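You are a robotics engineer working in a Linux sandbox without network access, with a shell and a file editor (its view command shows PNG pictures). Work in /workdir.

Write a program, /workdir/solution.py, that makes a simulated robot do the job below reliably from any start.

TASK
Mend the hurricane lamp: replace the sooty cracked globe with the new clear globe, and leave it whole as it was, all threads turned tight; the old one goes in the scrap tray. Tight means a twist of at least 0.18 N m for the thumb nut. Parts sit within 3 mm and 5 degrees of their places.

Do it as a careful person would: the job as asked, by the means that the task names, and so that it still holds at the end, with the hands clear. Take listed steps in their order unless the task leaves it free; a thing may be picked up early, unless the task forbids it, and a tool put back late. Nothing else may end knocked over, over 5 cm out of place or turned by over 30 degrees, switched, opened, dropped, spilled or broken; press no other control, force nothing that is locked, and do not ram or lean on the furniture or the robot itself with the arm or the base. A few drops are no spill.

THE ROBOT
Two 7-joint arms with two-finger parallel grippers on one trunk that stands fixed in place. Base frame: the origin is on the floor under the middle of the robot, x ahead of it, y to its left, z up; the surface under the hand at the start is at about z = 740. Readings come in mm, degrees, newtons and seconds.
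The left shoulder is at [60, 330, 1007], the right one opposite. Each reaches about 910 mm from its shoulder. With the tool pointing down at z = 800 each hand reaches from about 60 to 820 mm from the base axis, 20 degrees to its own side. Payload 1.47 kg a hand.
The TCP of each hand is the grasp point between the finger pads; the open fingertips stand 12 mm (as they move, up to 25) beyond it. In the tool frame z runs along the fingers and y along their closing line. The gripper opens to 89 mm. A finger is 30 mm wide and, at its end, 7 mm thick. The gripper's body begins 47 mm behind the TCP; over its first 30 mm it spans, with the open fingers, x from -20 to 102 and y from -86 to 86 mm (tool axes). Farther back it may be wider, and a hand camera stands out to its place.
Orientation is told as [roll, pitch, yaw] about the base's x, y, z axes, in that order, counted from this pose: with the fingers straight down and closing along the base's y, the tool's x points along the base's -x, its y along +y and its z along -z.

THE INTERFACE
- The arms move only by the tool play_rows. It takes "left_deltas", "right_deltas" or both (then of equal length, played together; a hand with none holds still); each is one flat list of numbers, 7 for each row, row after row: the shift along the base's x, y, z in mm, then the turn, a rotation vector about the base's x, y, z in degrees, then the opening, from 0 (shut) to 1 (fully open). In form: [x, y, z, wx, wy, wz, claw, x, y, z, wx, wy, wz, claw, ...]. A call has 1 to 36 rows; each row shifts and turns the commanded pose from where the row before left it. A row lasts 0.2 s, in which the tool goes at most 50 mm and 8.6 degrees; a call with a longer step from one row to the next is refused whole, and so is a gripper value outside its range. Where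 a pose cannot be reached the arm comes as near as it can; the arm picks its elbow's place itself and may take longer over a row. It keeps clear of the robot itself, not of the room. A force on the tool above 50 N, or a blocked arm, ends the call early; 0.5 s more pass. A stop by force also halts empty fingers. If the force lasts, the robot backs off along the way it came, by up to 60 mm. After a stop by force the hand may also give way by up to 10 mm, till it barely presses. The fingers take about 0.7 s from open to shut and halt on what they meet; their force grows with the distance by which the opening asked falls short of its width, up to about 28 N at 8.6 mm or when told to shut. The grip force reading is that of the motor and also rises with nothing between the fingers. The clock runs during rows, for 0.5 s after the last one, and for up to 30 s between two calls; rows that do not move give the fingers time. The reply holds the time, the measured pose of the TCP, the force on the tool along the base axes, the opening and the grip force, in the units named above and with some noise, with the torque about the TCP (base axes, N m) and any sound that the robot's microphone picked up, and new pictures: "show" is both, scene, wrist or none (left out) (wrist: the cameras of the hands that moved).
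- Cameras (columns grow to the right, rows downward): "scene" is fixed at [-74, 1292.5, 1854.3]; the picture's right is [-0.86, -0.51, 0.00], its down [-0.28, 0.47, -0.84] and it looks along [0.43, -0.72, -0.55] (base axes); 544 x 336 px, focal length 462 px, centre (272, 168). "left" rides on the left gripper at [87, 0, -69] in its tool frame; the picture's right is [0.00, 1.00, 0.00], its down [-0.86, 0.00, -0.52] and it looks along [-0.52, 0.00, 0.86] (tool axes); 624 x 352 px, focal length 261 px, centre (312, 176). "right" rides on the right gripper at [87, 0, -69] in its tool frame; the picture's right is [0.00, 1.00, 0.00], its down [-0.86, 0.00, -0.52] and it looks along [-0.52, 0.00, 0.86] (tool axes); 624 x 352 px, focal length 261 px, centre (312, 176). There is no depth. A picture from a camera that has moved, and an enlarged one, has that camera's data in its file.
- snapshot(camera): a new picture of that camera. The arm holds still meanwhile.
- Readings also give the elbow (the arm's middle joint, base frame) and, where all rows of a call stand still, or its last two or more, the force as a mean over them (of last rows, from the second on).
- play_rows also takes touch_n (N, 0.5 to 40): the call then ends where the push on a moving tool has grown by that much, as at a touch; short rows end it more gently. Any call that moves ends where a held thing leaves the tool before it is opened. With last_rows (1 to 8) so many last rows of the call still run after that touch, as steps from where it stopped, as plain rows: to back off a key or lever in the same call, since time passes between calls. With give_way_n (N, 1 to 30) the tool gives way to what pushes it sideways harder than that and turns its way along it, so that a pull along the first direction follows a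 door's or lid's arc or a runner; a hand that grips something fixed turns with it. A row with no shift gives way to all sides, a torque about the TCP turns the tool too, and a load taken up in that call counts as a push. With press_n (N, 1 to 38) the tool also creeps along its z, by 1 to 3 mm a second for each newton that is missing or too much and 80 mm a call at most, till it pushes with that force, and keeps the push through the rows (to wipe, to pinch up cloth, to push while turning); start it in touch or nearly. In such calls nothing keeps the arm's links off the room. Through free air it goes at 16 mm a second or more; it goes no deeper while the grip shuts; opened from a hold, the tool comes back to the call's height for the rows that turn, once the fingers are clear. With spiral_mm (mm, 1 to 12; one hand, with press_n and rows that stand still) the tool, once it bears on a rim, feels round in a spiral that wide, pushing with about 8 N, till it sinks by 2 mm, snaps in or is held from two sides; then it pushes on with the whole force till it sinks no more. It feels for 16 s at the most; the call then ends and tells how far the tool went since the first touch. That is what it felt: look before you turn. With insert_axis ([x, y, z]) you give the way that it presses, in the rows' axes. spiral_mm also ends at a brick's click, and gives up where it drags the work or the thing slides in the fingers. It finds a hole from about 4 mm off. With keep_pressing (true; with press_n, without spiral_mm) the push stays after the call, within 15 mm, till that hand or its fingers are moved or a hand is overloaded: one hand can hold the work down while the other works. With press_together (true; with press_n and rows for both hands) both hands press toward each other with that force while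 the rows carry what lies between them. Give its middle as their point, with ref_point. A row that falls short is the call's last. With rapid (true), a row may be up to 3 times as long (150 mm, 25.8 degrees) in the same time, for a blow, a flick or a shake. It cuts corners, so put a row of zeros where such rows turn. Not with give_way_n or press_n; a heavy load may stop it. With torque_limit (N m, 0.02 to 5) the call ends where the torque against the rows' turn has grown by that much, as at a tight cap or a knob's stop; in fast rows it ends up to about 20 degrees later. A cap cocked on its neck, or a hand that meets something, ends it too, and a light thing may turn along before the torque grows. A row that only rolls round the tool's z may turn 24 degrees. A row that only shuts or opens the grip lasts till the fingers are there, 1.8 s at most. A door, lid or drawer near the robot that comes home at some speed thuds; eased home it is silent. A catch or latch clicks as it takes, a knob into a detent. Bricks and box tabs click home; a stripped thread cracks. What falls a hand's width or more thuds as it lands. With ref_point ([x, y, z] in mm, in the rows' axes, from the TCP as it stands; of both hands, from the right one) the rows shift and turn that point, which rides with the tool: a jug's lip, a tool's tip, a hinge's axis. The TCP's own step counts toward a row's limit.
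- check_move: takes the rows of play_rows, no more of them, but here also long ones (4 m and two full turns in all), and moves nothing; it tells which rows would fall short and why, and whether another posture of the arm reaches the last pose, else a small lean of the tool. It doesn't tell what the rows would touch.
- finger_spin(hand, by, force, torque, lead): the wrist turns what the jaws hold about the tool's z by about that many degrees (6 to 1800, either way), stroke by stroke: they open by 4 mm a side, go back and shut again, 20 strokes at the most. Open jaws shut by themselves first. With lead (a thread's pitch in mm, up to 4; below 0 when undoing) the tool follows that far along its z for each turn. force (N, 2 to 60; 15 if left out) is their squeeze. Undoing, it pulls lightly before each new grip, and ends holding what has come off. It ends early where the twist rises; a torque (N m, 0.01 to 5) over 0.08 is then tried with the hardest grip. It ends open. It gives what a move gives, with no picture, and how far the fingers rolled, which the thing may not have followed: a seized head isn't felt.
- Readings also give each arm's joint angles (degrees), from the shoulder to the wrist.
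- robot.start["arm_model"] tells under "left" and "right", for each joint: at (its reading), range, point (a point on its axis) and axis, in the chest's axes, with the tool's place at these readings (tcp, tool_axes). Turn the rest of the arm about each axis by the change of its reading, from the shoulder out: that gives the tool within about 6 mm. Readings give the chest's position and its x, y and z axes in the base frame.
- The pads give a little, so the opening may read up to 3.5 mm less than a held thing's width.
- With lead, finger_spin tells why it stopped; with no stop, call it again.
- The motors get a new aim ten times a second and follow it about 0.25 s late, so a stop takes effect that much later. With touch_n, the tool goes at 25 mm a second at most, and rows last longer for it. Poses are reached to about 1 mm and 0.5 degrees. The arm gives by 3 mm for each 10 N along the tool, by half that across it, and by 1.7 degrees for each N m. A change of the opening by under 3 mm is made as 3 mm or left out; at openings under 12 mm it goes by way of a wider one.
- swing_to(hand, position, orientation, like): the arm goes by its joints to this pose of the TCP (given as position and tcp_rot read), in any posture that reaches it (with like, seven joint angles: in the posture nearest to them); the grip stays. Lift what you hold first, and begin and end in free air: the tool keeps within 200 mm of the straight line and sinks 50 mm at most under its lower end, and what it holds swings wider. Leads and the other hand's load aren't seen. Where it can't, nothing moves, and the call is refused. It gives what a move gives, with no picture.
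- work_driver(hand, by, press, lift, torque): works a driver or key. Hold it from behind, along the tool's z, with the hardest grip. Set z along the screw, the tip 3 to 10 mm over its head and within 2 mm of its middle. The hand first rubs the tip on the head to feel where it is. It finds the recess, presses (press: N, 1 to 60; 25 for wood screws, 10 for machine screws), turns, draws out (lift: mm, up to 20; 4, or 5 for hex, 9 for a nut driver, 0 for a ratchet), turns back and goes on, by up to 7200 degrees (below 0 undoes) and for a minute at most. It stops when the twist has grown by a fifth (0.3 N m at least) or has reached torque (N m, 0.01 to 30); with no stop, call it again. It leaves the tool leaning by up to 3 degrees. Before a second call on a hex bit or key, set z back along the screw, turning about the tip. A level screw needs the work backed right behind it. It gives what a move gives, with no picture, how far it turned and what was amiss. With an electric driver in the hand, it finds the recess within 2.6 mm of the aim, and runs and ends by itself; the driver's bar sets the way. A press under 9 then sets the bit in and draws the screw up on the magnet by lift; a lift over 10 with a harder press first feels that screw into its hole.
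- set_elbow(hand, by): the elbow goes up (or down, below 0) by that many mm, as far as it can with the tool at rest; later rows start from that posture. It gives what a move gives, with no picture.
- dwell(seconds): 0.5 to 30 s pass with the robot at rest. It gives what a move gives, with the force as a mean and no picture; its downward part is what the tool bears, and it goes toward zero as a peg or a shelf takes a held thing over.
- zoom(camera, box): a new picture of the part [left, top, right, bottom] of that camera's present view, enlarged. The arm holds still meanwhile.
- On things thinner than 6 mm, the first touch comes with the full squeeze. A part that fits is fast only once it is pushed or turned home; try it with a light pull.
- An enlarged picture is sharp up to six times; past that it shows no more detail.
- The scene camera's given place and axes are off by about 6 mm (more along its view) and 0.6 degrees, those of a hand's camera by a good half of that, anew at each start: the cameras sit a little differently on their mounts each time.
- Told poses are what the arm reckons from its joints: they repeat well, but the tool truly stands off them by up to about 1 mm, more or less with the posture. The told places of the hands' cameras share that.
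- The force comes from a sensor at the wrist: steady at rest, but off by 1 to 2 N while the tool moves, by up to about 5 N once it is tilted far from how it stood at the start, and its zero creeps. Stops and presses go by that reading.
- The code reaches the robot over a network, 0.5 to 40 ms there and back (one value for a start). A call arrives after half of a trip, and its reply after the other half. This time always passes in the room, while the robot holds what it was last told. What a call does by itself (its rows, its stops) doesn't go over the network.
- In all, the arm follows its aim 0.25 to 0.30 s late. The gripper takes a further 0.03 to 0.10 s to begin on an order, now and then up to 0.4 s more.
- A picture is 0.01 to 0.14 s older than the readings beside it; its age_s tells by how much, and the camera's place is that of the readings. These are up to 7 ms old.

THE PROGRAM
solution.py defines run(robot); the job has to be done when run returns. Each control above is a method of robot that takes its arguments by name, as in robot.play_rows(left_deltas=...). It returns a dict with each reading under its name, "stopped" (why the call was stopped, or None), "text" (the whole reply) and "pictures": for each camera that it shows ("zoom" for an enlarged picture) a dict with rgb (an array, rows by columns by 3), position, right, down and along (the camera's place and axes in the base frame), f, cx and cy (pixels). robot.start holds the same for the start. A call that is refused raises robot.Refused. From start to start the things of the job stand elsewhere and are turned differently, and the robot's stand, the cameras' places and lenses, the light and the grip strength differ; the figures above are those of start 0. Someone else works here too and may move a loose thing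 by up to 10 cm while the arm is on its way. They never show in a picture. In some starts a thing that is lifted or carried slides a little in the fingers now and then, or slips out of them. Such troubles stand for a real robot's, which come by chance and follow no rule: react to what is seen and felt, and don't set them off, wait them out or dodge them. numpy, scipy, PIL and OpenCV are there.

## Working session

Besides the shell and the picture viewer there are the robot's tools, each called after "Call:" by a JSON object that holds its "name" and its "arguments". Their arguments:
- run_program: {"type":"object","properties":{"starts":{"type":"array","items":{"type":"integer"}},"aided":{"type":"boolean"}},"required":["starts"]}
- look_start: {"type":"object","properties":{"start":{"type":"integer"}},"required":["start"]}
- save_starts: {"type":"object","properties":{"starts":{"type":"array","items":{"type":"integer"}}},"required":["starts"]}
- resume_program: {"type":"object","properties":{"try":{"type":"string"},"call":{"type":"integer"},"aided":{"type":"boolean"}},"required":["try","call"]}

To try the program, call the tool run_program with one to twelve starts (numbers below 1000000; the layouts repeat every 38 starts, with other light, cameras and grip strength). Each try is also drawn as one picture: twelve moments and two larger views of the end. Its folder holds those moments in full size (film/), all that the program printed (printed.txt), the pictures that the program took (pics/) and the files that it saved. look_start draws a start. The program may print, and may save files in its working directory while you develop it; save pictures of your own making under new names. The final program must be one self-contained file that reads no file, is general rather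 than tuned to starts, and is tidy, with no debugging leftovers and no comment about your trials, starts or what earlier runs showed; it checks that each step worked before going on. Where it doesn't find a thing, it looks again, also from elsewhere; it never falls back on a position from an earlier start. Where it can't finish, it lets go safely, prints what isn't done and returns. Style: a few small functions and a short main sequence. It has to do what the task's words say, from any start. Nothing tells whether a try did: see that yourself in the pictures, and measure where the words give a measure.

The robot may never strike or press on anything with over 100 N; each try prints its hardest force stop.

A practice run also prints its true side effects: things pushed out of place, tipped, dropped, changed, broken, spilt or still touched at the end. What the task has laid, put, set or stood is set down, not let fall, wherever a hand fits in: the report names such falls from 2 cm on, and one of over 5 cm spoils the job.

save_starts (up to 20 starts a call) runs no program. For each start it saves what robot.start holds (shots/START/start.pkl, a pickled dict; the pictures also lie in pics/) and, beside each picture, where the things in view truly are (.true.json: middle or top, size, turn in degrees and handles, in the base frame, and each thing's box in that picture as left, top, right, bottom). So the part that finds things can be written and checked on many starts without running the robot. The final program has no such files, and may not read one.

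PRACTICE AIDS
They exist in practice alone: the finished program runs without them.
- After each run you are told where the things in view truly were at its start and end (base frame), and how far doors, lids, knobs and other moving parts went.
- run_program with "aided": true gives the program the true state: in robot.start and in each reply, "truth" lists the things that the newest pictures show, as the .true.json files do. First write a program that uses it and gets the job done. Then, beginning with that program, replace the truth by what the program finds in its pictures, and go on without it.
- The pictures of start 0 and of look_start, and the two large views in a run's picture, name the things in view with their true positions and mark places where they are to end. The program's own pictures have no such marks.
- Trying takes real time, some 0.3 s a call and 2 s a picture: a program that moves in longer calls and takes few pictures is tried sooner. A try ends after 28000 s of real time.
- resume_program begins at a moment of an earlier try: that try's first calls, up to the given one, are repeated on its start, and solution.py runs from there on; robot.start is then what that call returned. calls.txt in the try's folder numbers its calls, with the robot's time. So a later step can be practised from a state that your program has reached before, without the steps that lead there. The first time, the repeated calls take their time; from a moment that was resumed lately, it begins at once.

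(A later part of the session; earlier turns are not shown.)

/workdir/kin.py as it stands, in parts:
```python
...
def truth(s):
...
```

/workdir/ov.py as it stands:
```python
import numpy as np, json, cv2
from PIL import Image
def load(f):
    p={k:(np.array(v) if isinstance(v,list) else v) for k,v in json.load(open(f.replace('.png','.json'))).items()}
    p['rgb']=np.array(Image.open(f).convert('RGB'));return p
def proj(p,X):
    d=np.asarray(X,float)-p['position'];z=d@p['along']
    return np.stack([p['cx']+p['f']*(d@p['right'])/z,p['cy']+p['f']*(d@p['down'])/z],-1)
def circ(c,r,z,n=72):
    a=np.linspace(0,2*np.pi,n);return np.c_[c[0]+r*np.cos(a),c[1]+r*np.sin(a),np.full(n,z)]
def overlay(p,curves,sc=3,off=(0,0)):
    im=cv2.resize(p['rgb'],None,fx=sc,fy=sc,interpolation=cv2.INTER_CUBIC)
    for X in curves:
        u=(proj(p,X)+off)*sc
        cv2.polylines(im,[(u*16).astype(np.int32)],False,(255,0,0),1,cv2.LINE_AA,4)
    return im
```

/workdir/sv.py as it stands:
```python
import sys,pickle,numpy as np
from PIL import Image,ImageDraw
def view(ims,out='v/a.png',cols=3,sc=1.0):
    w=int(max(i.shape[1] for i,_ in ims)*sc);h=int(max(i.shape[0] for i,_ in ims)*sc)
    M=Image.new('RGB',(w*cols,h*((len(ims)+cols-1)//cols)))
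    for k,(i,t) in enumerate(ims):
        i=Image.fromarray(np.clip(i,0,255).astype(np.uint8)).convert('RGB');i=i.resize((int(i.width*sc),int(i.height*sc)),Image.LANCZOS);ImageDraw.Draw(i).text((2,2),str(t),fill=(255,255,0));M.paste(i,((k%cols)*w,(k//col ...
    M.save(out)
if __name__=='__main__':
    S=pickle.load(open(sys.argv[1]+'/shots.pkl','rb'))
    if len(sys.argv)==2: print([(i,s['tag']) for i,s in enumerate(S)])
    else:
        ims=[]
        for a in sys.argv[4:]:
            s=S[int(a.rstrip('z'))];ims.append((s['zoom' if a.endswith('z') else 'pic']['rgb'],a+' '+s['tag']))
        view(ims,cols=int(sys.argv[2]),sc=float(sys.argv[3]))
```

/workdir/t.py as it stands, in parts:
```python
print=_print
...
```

View /workdir/v/a.png

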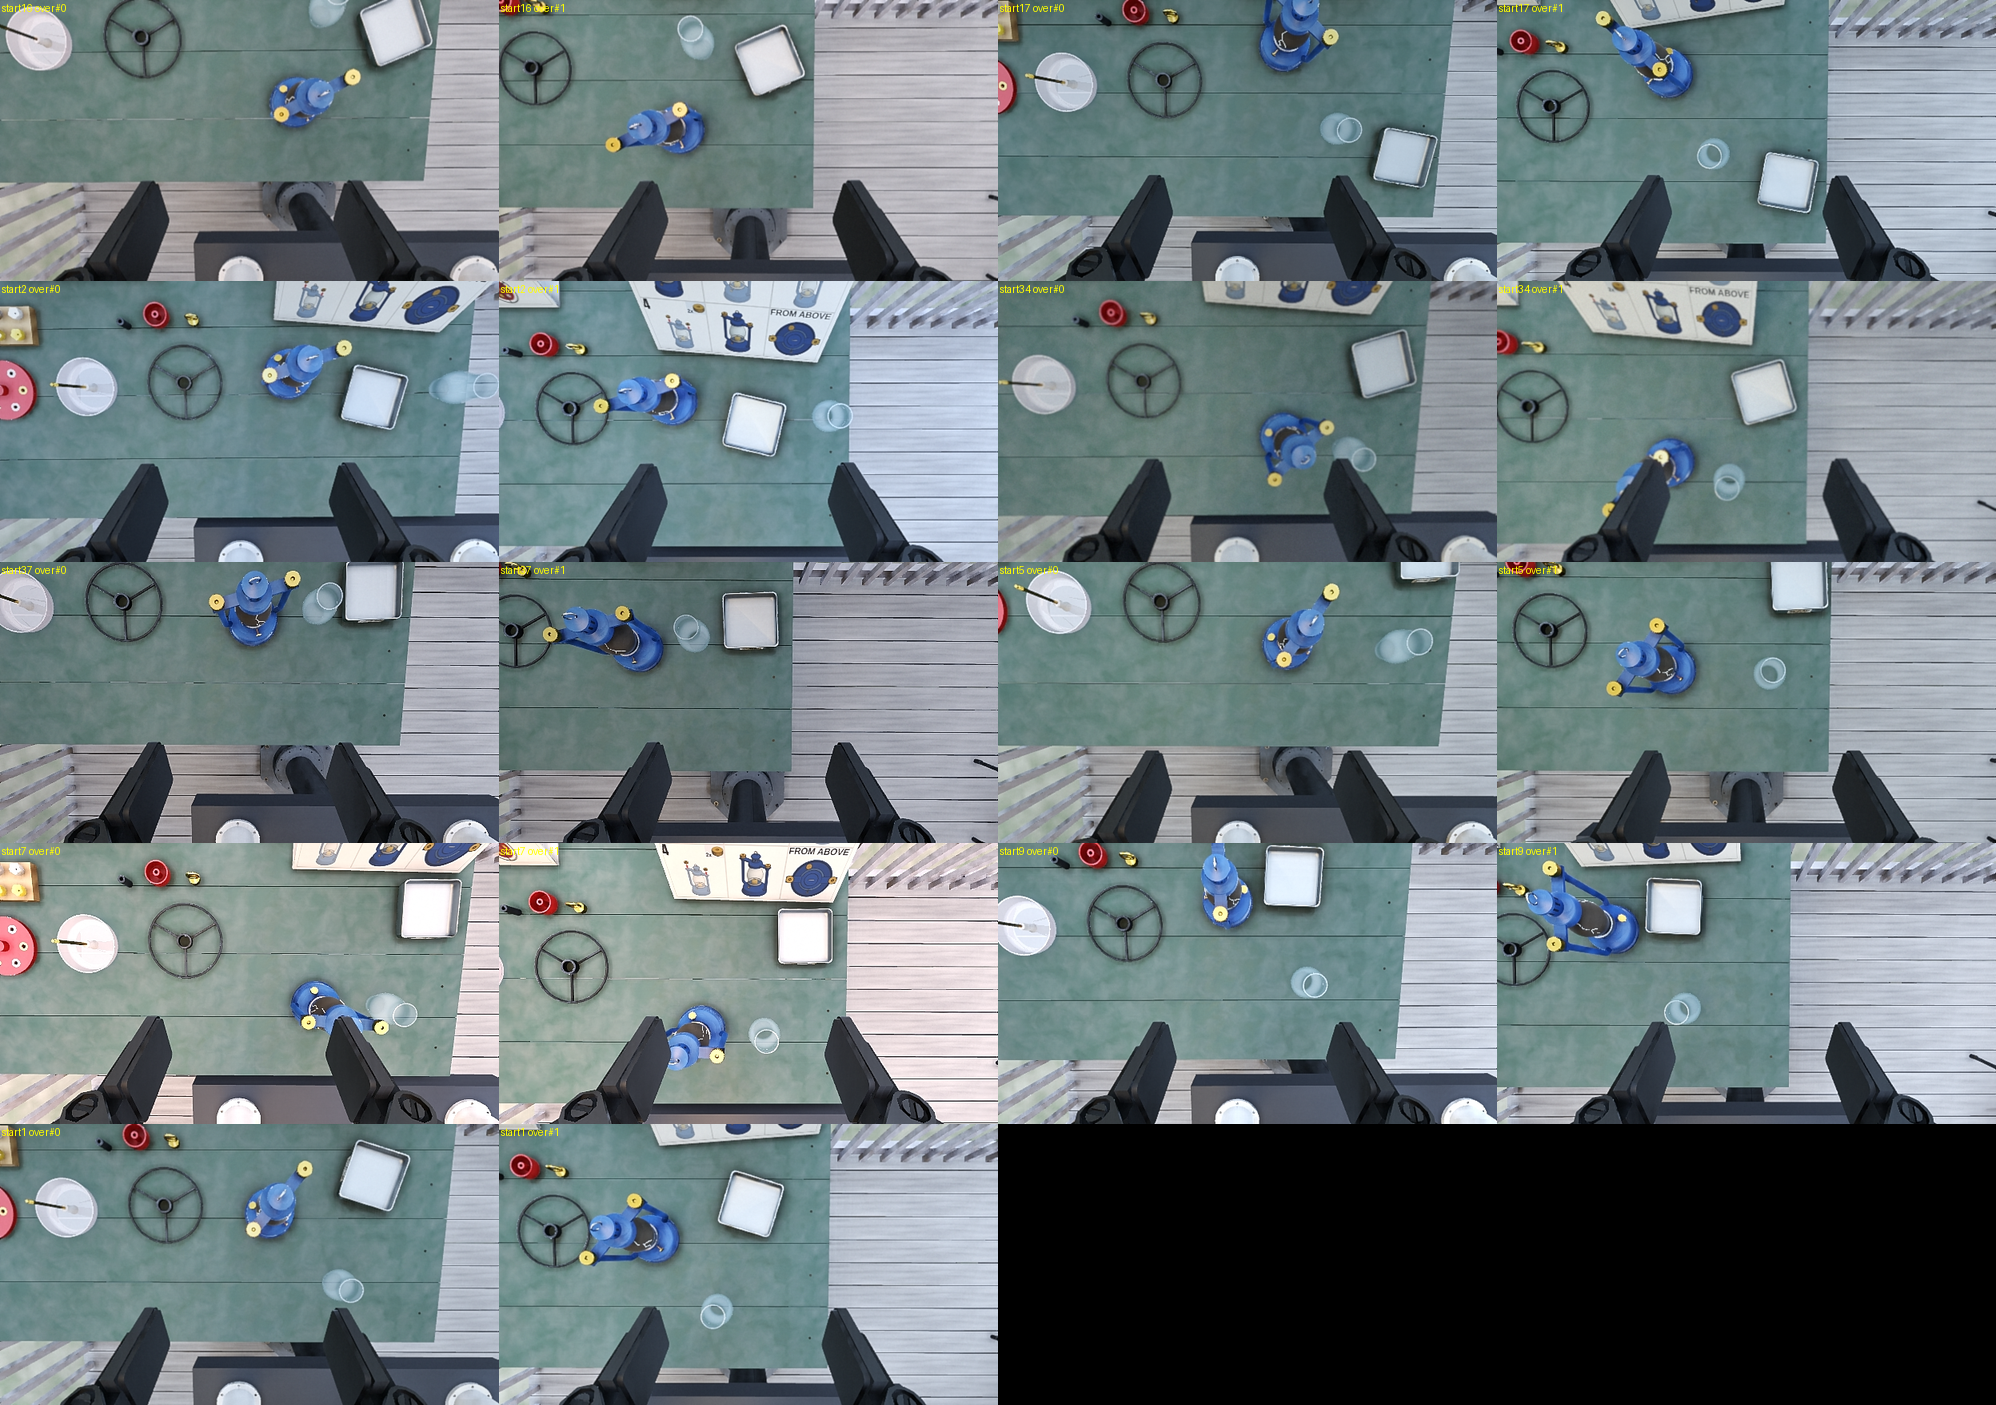

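```bash
cd /workdir && python sv.py runs/012_start34 3 1.0 13 13z 14z 15 16 18 19 19z 20z 21 22 23
```

```text
(no output)
```

View /workdir/v/a.png

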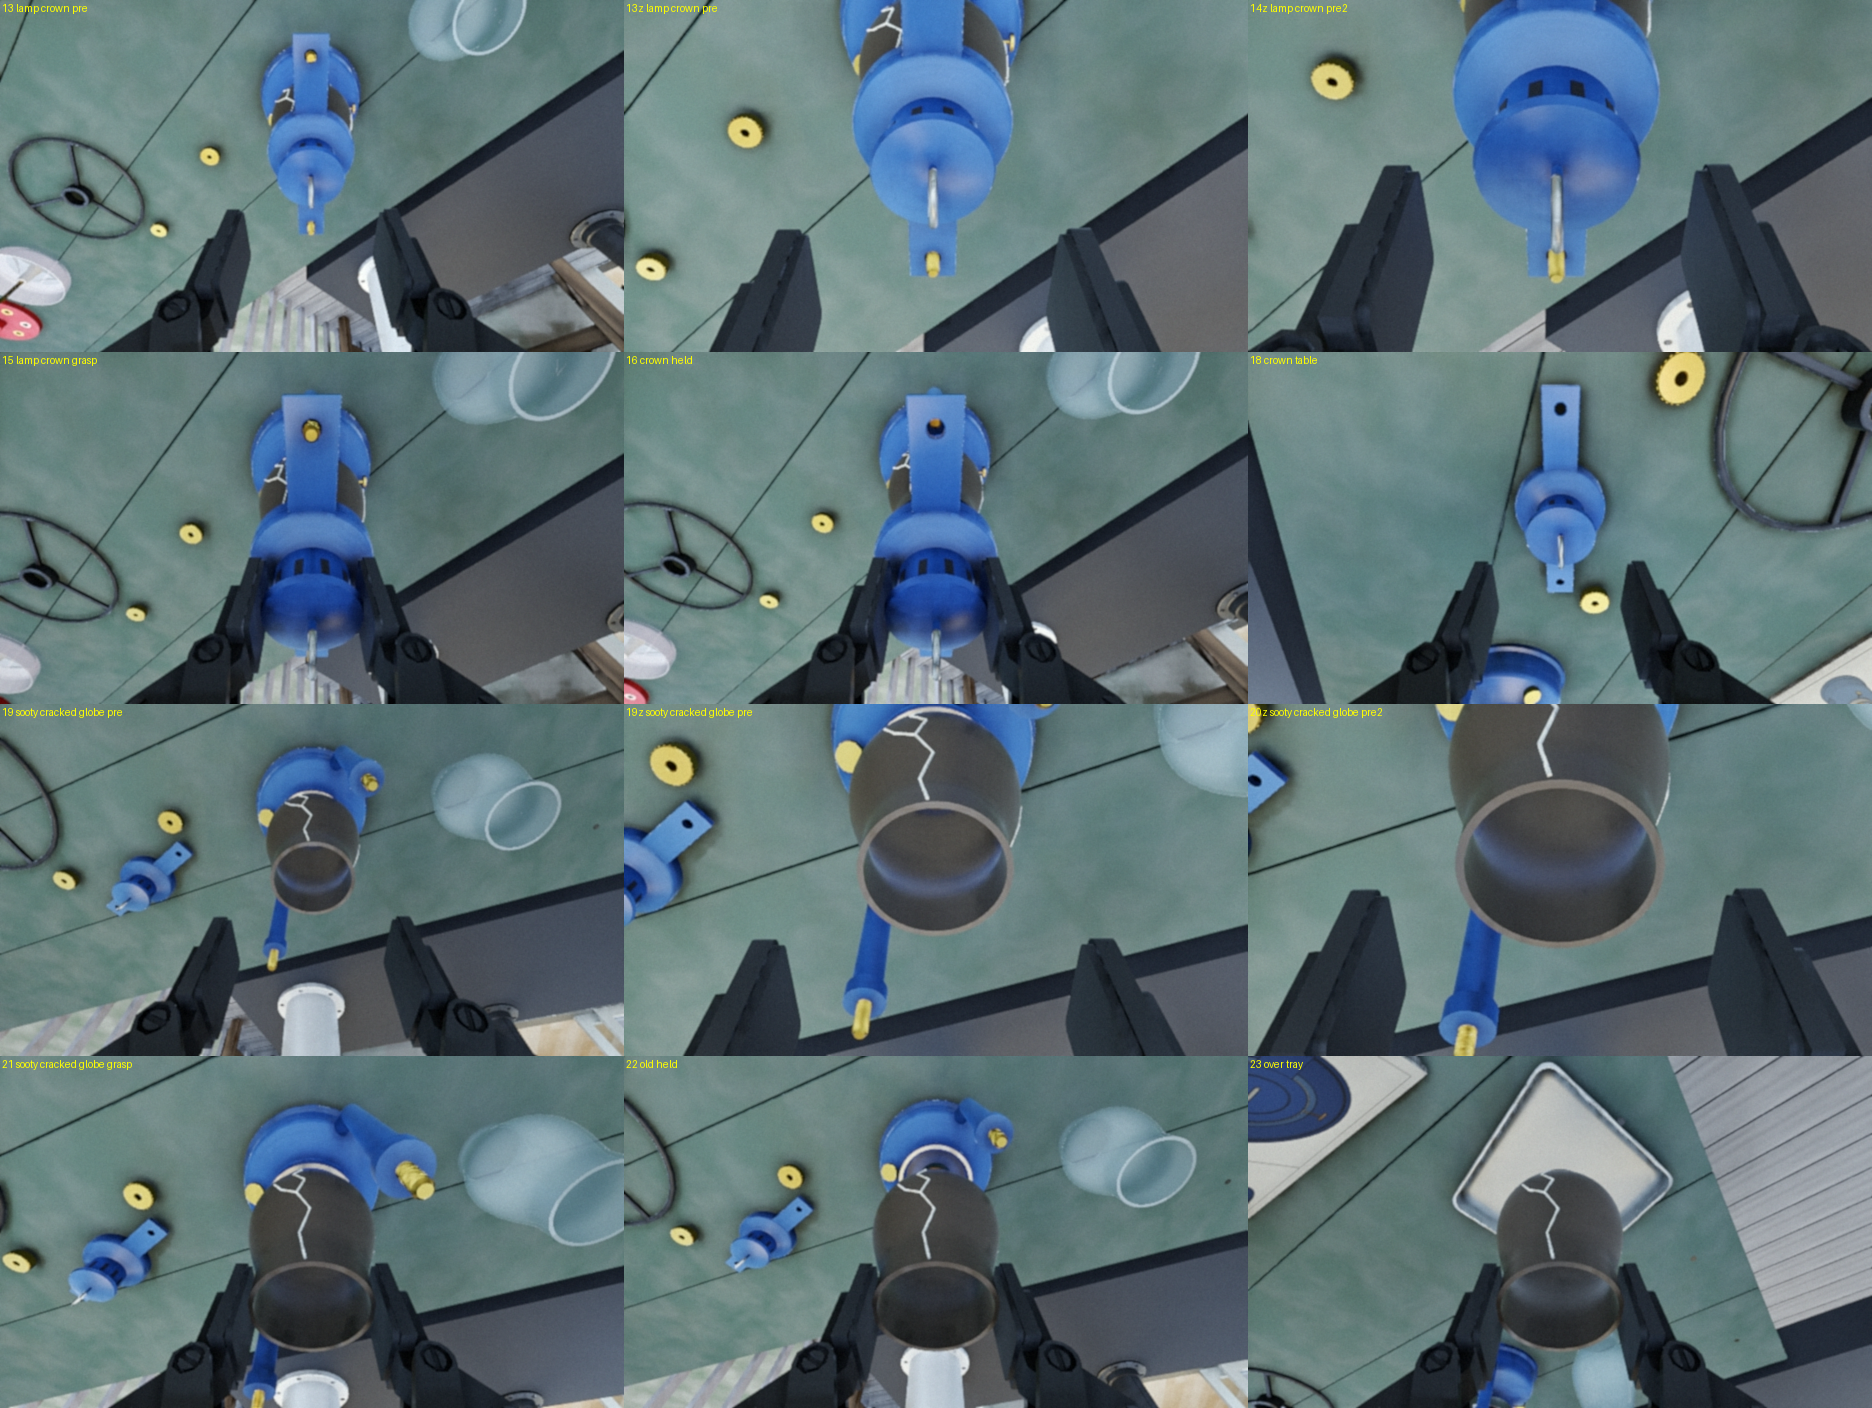

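```bash
cd /workdir && python sv.py runs/012_start34 3 1.0 24 25z 27 29 30 31z 32 33z 36 37 38z 40z 41 44 44z
```

```text
(no output)
```

View /workdir/v/a.png

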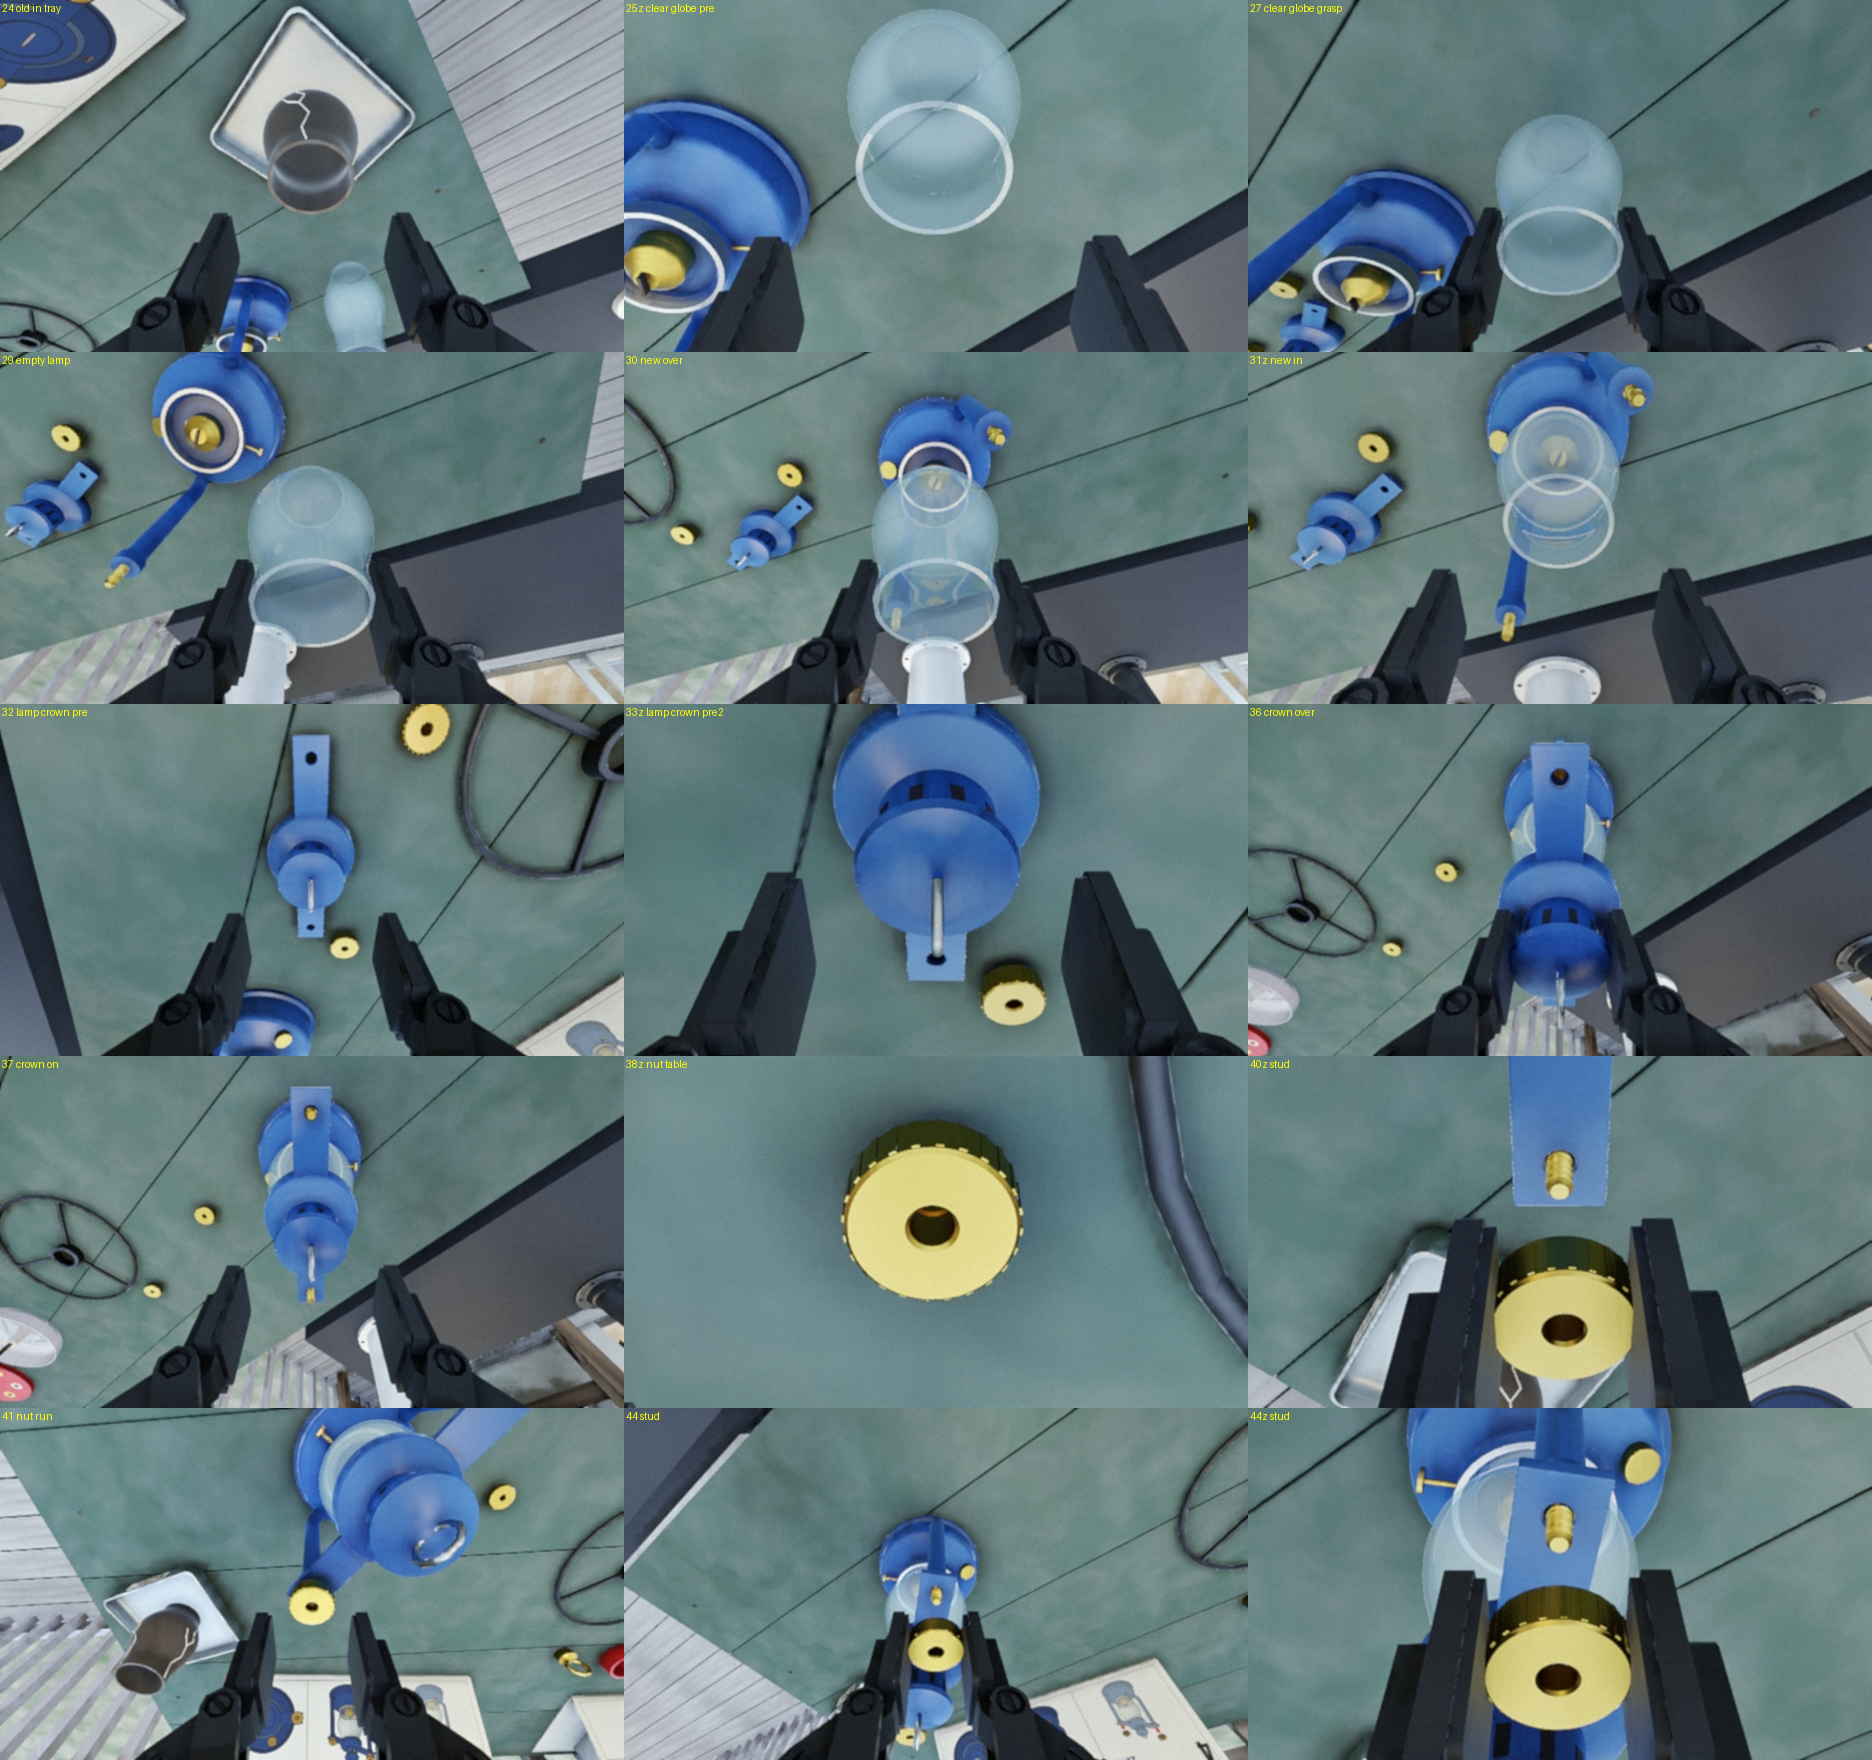

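```bash
cd /workdir && cat > col.py <<'E'
import pickle,glob,numpy as np,cv2
from ov import proj,circ
from sv import view
runs=sorted(glob.glob('runs/012_*'))+['runs/010_start1']
def samp(p,X):
    u=proj(p,X)-0.5;H,W=p['rgb'].shape[:2];ok=(u[:,0]>0)&(u[:,0]<W-1)&(u[:,1]>0)&(u[:,1]<H-1)
    if ok.sum()<3: return np.zeros(3)
    return np.median(p['rgb'][u[ok,1].round().astype(int),u[ok,0].round().astype(int)],0)
for r in runs:
    S=pickle.load(open(r+'/shots.pkl','rb'))
    s=S[0];p=s['pic'];rgb=p['rgb'].astype(float)
    m=(rgb[...,1]>1.1*rgb[...,0])&(rgb[...,1]>0.95*rgb[...,2])
    T={t['name']:t for t in s['truth']+S[1]['truth']}
    c=lambda n:np.array(T[n].get('centre',T[n].get('top')),float)
    print(r[9:],'f',p['f'],'table',np.median(rgb[m],0),round(m.mean(),2),'nut',samp(p,circ(c('thumb nut'),8,925)),'cap',samp(p,circ(c('lamp tank'),14,950)),'tray',samp(S[1]['pic'],circ(c('scrap tray'),30,744)),'globe',samp(S[1]['pic'],circ(c('clear globe'),33,790)))
print(S[0]['truth'])
E
python col.py
```

```text
start16 f 261.2 table [104. 126. 122.] 0.48 nut [224.5 208.  137. ] cap [106.  146.  196.5] tray [227.  227.  232.5] globe [150.  175.5 184. ]
start17 f 261.2 table [ 91. 120. 121.] 0.57 nut [213. 209. 144.] cap [ 90.  134.5 189.5] tray [202. 219. 234.] globe [136.5 171.5 185.5]
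start2 f 261.2 table [100. 131. 136.] 0.47 nut [229. 227. 165.] cap [102. 155. 220.] tray [231. 240. 249.] globe [150. 186. 209.]
start34 f 261.2 table [ 92. 117. 114.] 0.56 nut [201. 194. 134.] cap [ 87.  130.  175.5] tray [210. 216. 219.] globe [132. 163. 175.]
start37 f 261.2 table [ 97. 120. 119.] 0.44 nut [229. 213. 137.] cap [ 91. 137. 194.] tray [197.5 199.5 206. ] globe [127.  150.5 162.5]
start5 f 261.2 table [102. 130. 126.] 0.53 nut [207. 201. 129.] cap [102. 153. 209.] tray [210. 225. 237.] globe [141.5 172.  183. ]
start7 f 261.2 table [137. 156. 148.] 0.4 nut [255.  255.  178.5] cap [68. 73. 85.] tray [255. 255. 255.] globe [187.5 203.  209. ]
start9 f 261.2 table [111. 141. 141.] 0.52 nut [255. 254. 186.] cap [110.5 167.  230. ] tray [225. 236. 248.] globe [146. 179. 196.]
start1 f 261.2 table [105. 133. 134.] 0.58 nut [239. 231. 163.] cap [111. 159. 216.] tray [228. 238. 250.] globe [152.5 185.5 201. ]
[{'name': 'lamp tank', 'centre': [596.0, 248.0, 831.0], 'size': [154.0, 128.0, 182.0], 'yaw': -40.0, 'tilt': 0, 'foot_top_z': [740.0, 922.0]}, {'name': 'clear globe', 'centre': [415.0, 76.0, 795.0], 'size': [77.0, 77.0, 110.0], 'yaw': 170.0, 'tilt': 0, 'foot_top_z': [740.0, 850.0]}, {'name': 'lamp crown', 'centre': [596.0, 248.0, 934.0], 'size': [160.0, 67.0, 72.0], 'yaw': -40.0, 'tilt': 0, 'foot_top_z': [898.0, 970.0]}, {'name': 'thumb nut', 'centre': [544.0, 292.0, 918.0], 'size': [26.0, 26.0, 14.0], 'yaw': -40.0, 'tilt': 0, 'foot_top_z': [911.0, 925.0]}, {'name': 'thumb nut', 'centre': [647.0, 204.0, 918.0], 'size': [26.0, 26.0, 14.0], 'yaw': -40.0, 'tilt': 0, 'foot_top_z': [911.0, 925.0]}, {'name': 'sooty cracked globe', 'centre': [596.0, 248.0, 851.0], 'size': [77.0, 77.0, 110.0], 'yaw': -40.0, 'tilt': 0, 'foot_top_z': [796.0, 906.0]}, {'name': 'scrap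 tray', 'top': [684.0, -8.0, 744.0], 'size': [134.0, 134.0], 'yaw': 163.0}]
```

```bash
cd /workdir && cat > head.py <<'E'
import cv2
import numpy as np
from scipy import ndimage
from scipy.optimize import least_squares
from scipy.spatial.transform import Rotation
TABLE=740.
UP=np.array([0,0,1.])
def wrap(angle, period=360.0):
    return (angle + period / 2) % period - period / 2
def unit(angle):
    return np.array([np.cos(np.radians(angle)), np.sin(np.radians(angle)), 0.0])
def bearing(v):
    return np.degrees(np.arctan2(v[1], v[0]))
def at(xy, z):
    return np.array([xy[0], xy[1], z], float)
E
cat > vis0.py <<'E'
from head import *
TABLE_COLOUR=np.array([100.,128.,126.])
def white_balance(picture):
    rgb = picture["rgb"].reshape(-1, 3).astype(float)
    green = (rgb[:, 1] > 1.08 * rgb[:, 0]) & (rgb[:, 1] > 0.92 * rgb[:, 2]) & (rgb[:, 1] > 50)
    return TABLE_COLOUR / np.median(rgb[green], axis=0)
def ramp(v,lo,hi): return np.clip((v-lo)/(hi-lo),0,1).astype(np.float32)
class View:
    def __init__(self, picture, gain, mount=np.zeros(6)):
        frame = np.column_stack([picture["right"], picture["down"], picture["along"]])
        self.origin = picture["position"] + frame @ mount[:3]
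        self.frame = frame @ Rotation.from_rotvec(mount[3:], degrees=True).as_matrix()
        self.f, self.middle = picture["f"], np.array([picture["cx"], picture["cy"]]) - 0.5
        self.rgb=picture["rgb"] * gain
        r, g, b = np.moveaxis(self.rgb.astype(np.float32), 2, 0)
        self.light = (r + g + b) / 3
        self.brass = ramp((r+g)/2-b, 0, 50)
        self.warm = ramp((r-b)/(r+b+20),0.0,0.16)
        self.blue = ramp(b-g,18,42)
        self.bare = ramp(np.minimum((g-r)/(g+10),0.22-(b-g)/(g+10)),0.08,0.13)
    def pixel(self, points):
        local = (points - self.origin) @ self.frame
        return self.middle + self.f * local[..., :2] / np.maximum(local[..., 2:], 1)
    def on_level(self, pixel, z):
        ray = self.frame @ [*(pixel - self.middle) / self.f, 1]
        return self.origin + ray * (z - self.origin[2]) / ray[2]
    def sample(self, layer, points, blank=0):
        uv = self.pixel(points).astype(np.float32)
        return cv2.remap(getattr(self, layer), uv, None, cv2.INTER_LINEAR, borderValue=blank)
def grid(centre, half, cell):
    s = np.arange(-round(half/cell), round(half/cell) + 1) * cell
    return np.stack(np.meshgrid(s, s, [0], indexing="ij"), -1)[:, :, 0] + centre
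E
cat > t.py <<'E'
from vis0 import *
import pickle,sys
from sv import view
ims=[]
for run,idx in [('012_start7',[0,13,30]),('012_start34',[1,19]),('012_start2',[0,36])]:
    S=pickle.load(open(f'runs/{run}/shots.pkl','rb'));g=white_balance(S[0]['pic'])
    for i in idx:
        v=View(S[i]['pic'],g)
        ims+=[(v.rgb,run+S[i]['tag']),(np.dstack([v.brass,v.warm,v.blue])*255,''),(v.bare*255,'')]
view(ims,cols=3,sc=0.8)
E
python t.py
```

```text
(no output)
```

View /workdir/v/a.png

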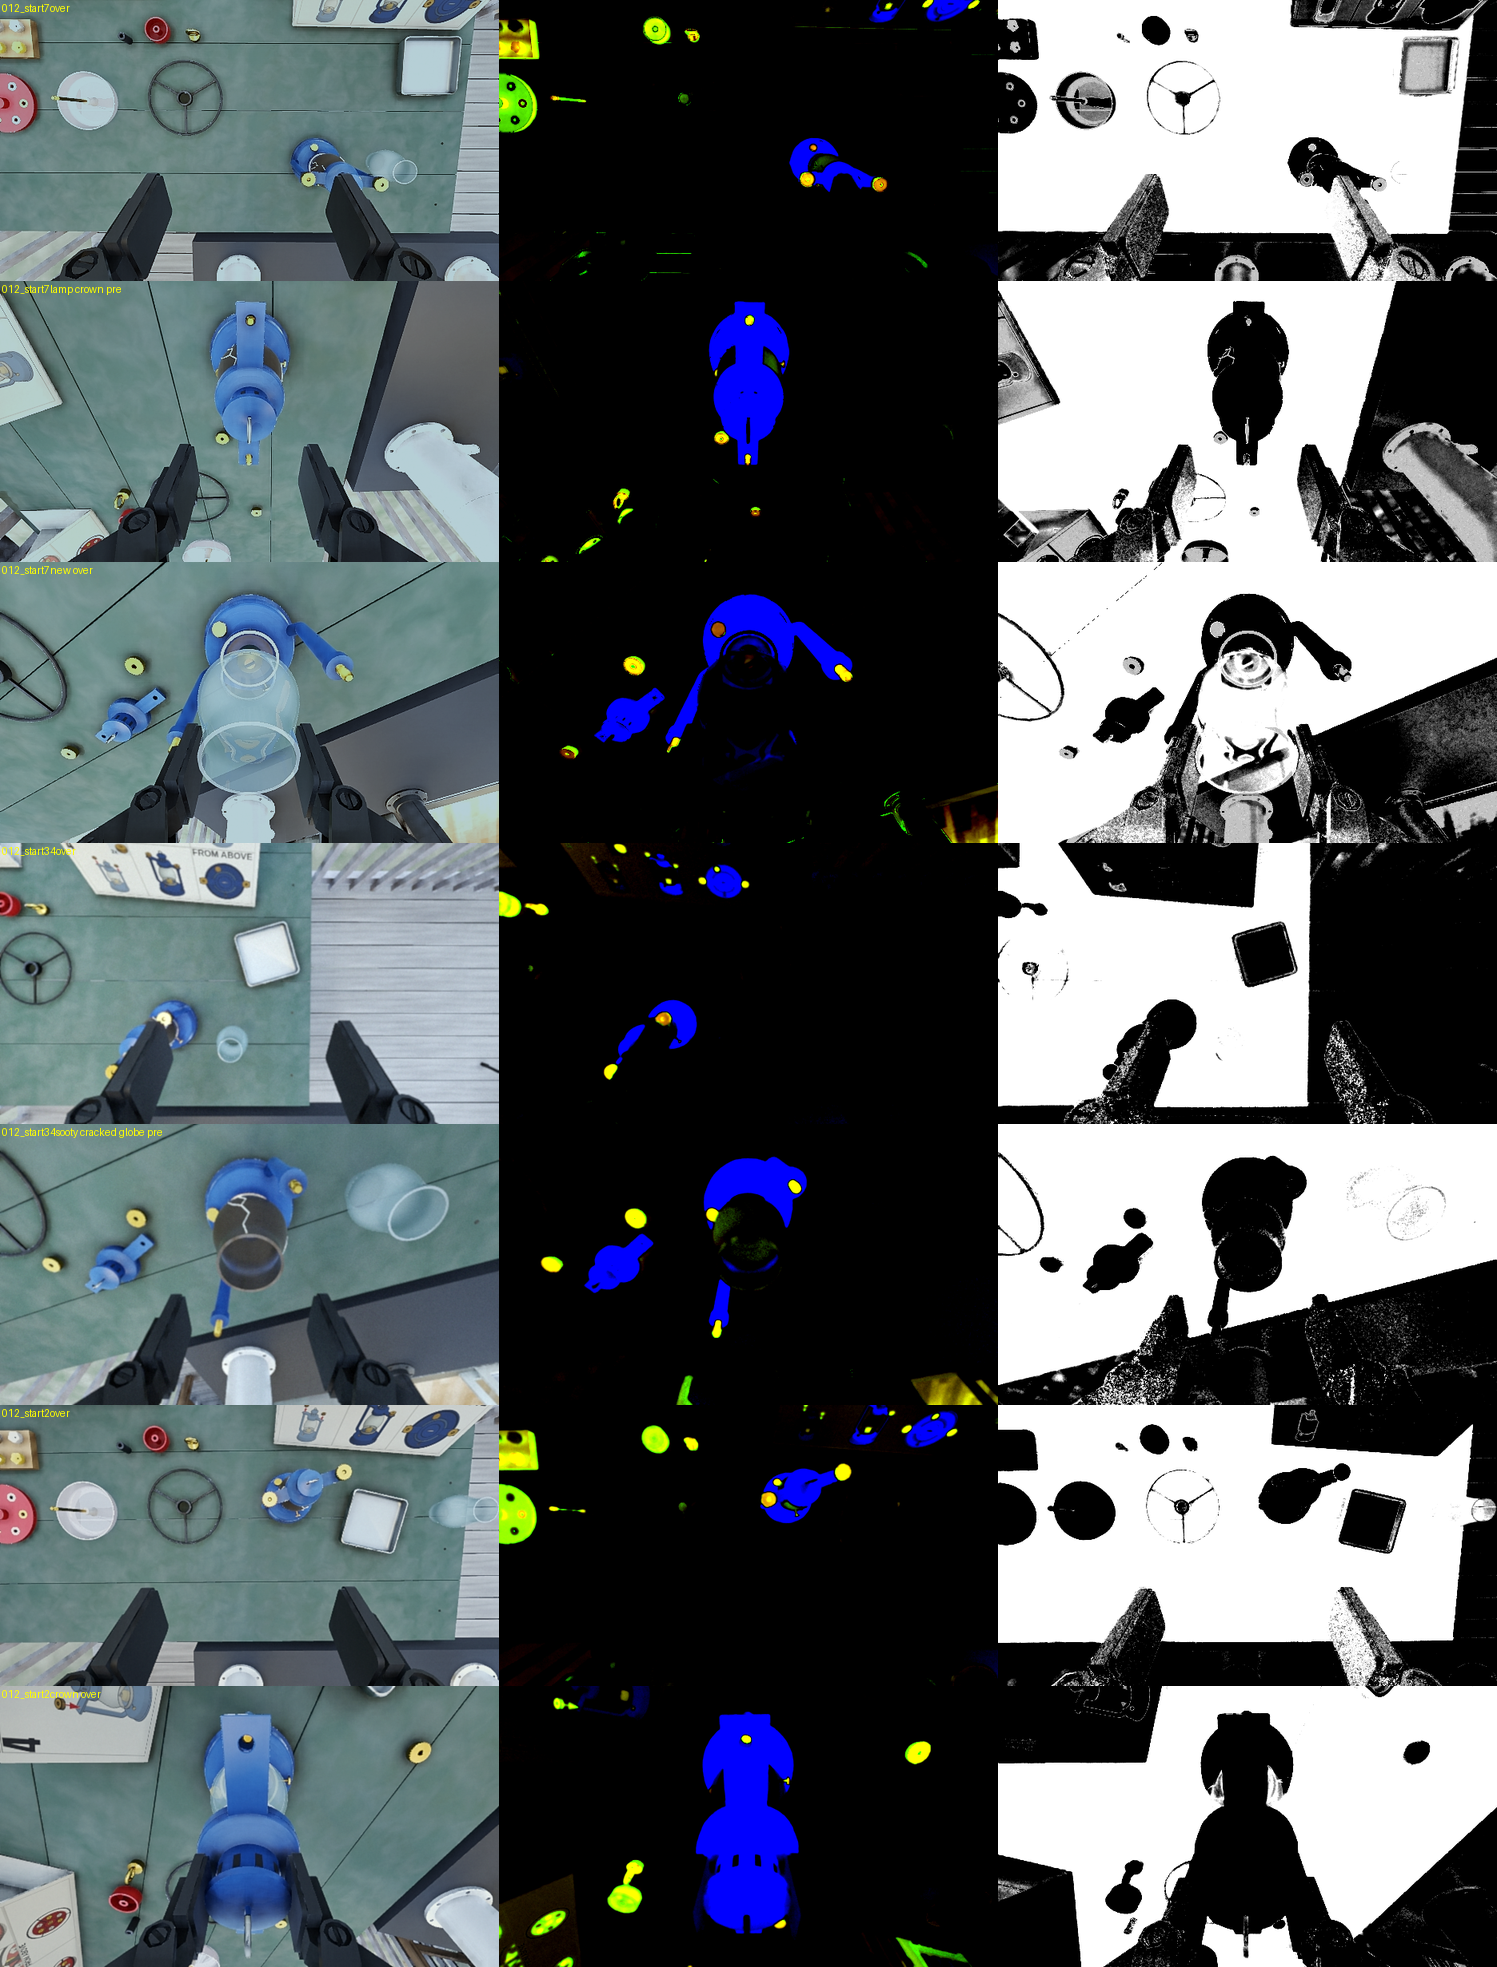

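```bash
cd /workdir && cat > t.py <<'E'
from vis0 import *
import pickle,sys
from sv import view
from kin import truth
from ov import circ
ims=[]
for s in range(38):
    d=pickle.load(open(f'shots/{s}/start.pkl','rb'));T=truth(s)
    for h in ['left','right']:
        p=d['pictures'][h];g=white_balance(p);v=View(p,g)
        o=[]
        for n in T['nuts']:
            u=v.pixel(at(n,925))
            if 10<u[0]<614 and 10<u[1]<220:
                X=circ(n,8,925)[None];uu=v.pixel(X)[0].round().astype(int).clip(0,[623,351])
                o.append(np.median(p['rgb'][uu[:,1],uu[:,0]],0).astype(int).tolist())
        if h=='left' or o: print(s,h[0],(TABLE_COLOUR/g).round().astype(int),o,end=' | ')
    print()
E
python t.py
```

```text
0 l [ 93 112 107] [[202, 190, 128]] | 0 r [109 133 127] [[231, 216, 127]] | 
1 l [103 132 132] [] | 
2 l [107 139 144] [] | 
3 l [102 140 145] [[207, 221, 158]] | 3 r [122 157 156] [[255, 255, 174]] | 
4 l [122 152 151] [] | 
5 l [102 130 127] [] | 
6 l [112 146 148] [] | 
7 l [150 170 162] [[255, 255, 190], [255, 255, 199]] | 7 r [100 128 132] [[221, 212, 136], [235, 211, 121]] | 
8 l [124 152 152] [[255, 254, 179], [255, 254, 185]] | 8 r [103 125 124] [[244, 222, 139], [251, 227, 141]] | 
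9 l [109 139 138] [] | 
10 l [109 138 134] [] | 
11 l [105 136 143] [] | 
12 l [106 135 135] [] | 12 r [ 95 109  98] [[215, 183, 99]] | 
13 l [112 137 135] [] | 
14 l [104 124 116] [[208, 187, 139]] | 14 r [ 87 114 115] [[212, 201, 109]] | 
15 l [113 139 134] [] | 
16 l [112 137 132] [] | 
17 l [112 147 148] [] | 
18 l [ 90 114 115] [] | 
19 l [114 142 139] [] | 
20 l [124 153 148] [] | 
21 l [111 139 138] [] | 
22 l [113 138 135] [] | 
23 l [101 132 134] [] | 
24 l [ 88 109 105] [] | 24 r [ 87 113 111] [[221, 208, 124]] | 
25 l [100 126 122] [[233, 222, 144], [227, 217, 135]] | 25 r [ 85 111 111] [[198, 188, 103], [212, 201, 112]] | 
26 l [110 141 144] [] | 
27 l [126 158 158] [] | 
28 l [121 151 151] [] | 
29 l [119 145 141] [] | 
30 l [105 133 132] [] | 
31 l [121 152 149] [] | 
32 l [120 149 146] [] | 32 r [114 142 141] [[126, 144, 140], [181, 166, 140]] | 
33 l [ 94 122 124] [] | 
34 l [ 97 124 121] [[224, 206, 124], [226, 218, 150]] | 34 r [103 128 127] [[161, 163, 106], [204, 192, 120]] | 
35 l [115 146 144] [[255, 255, 185]] | 35 r [ 94 124 123] [[224, 212, 124], [234, 225, 141]] | 
36 l [101 126 126] [] | 
37 l [ 99 123 122] [] | 
```

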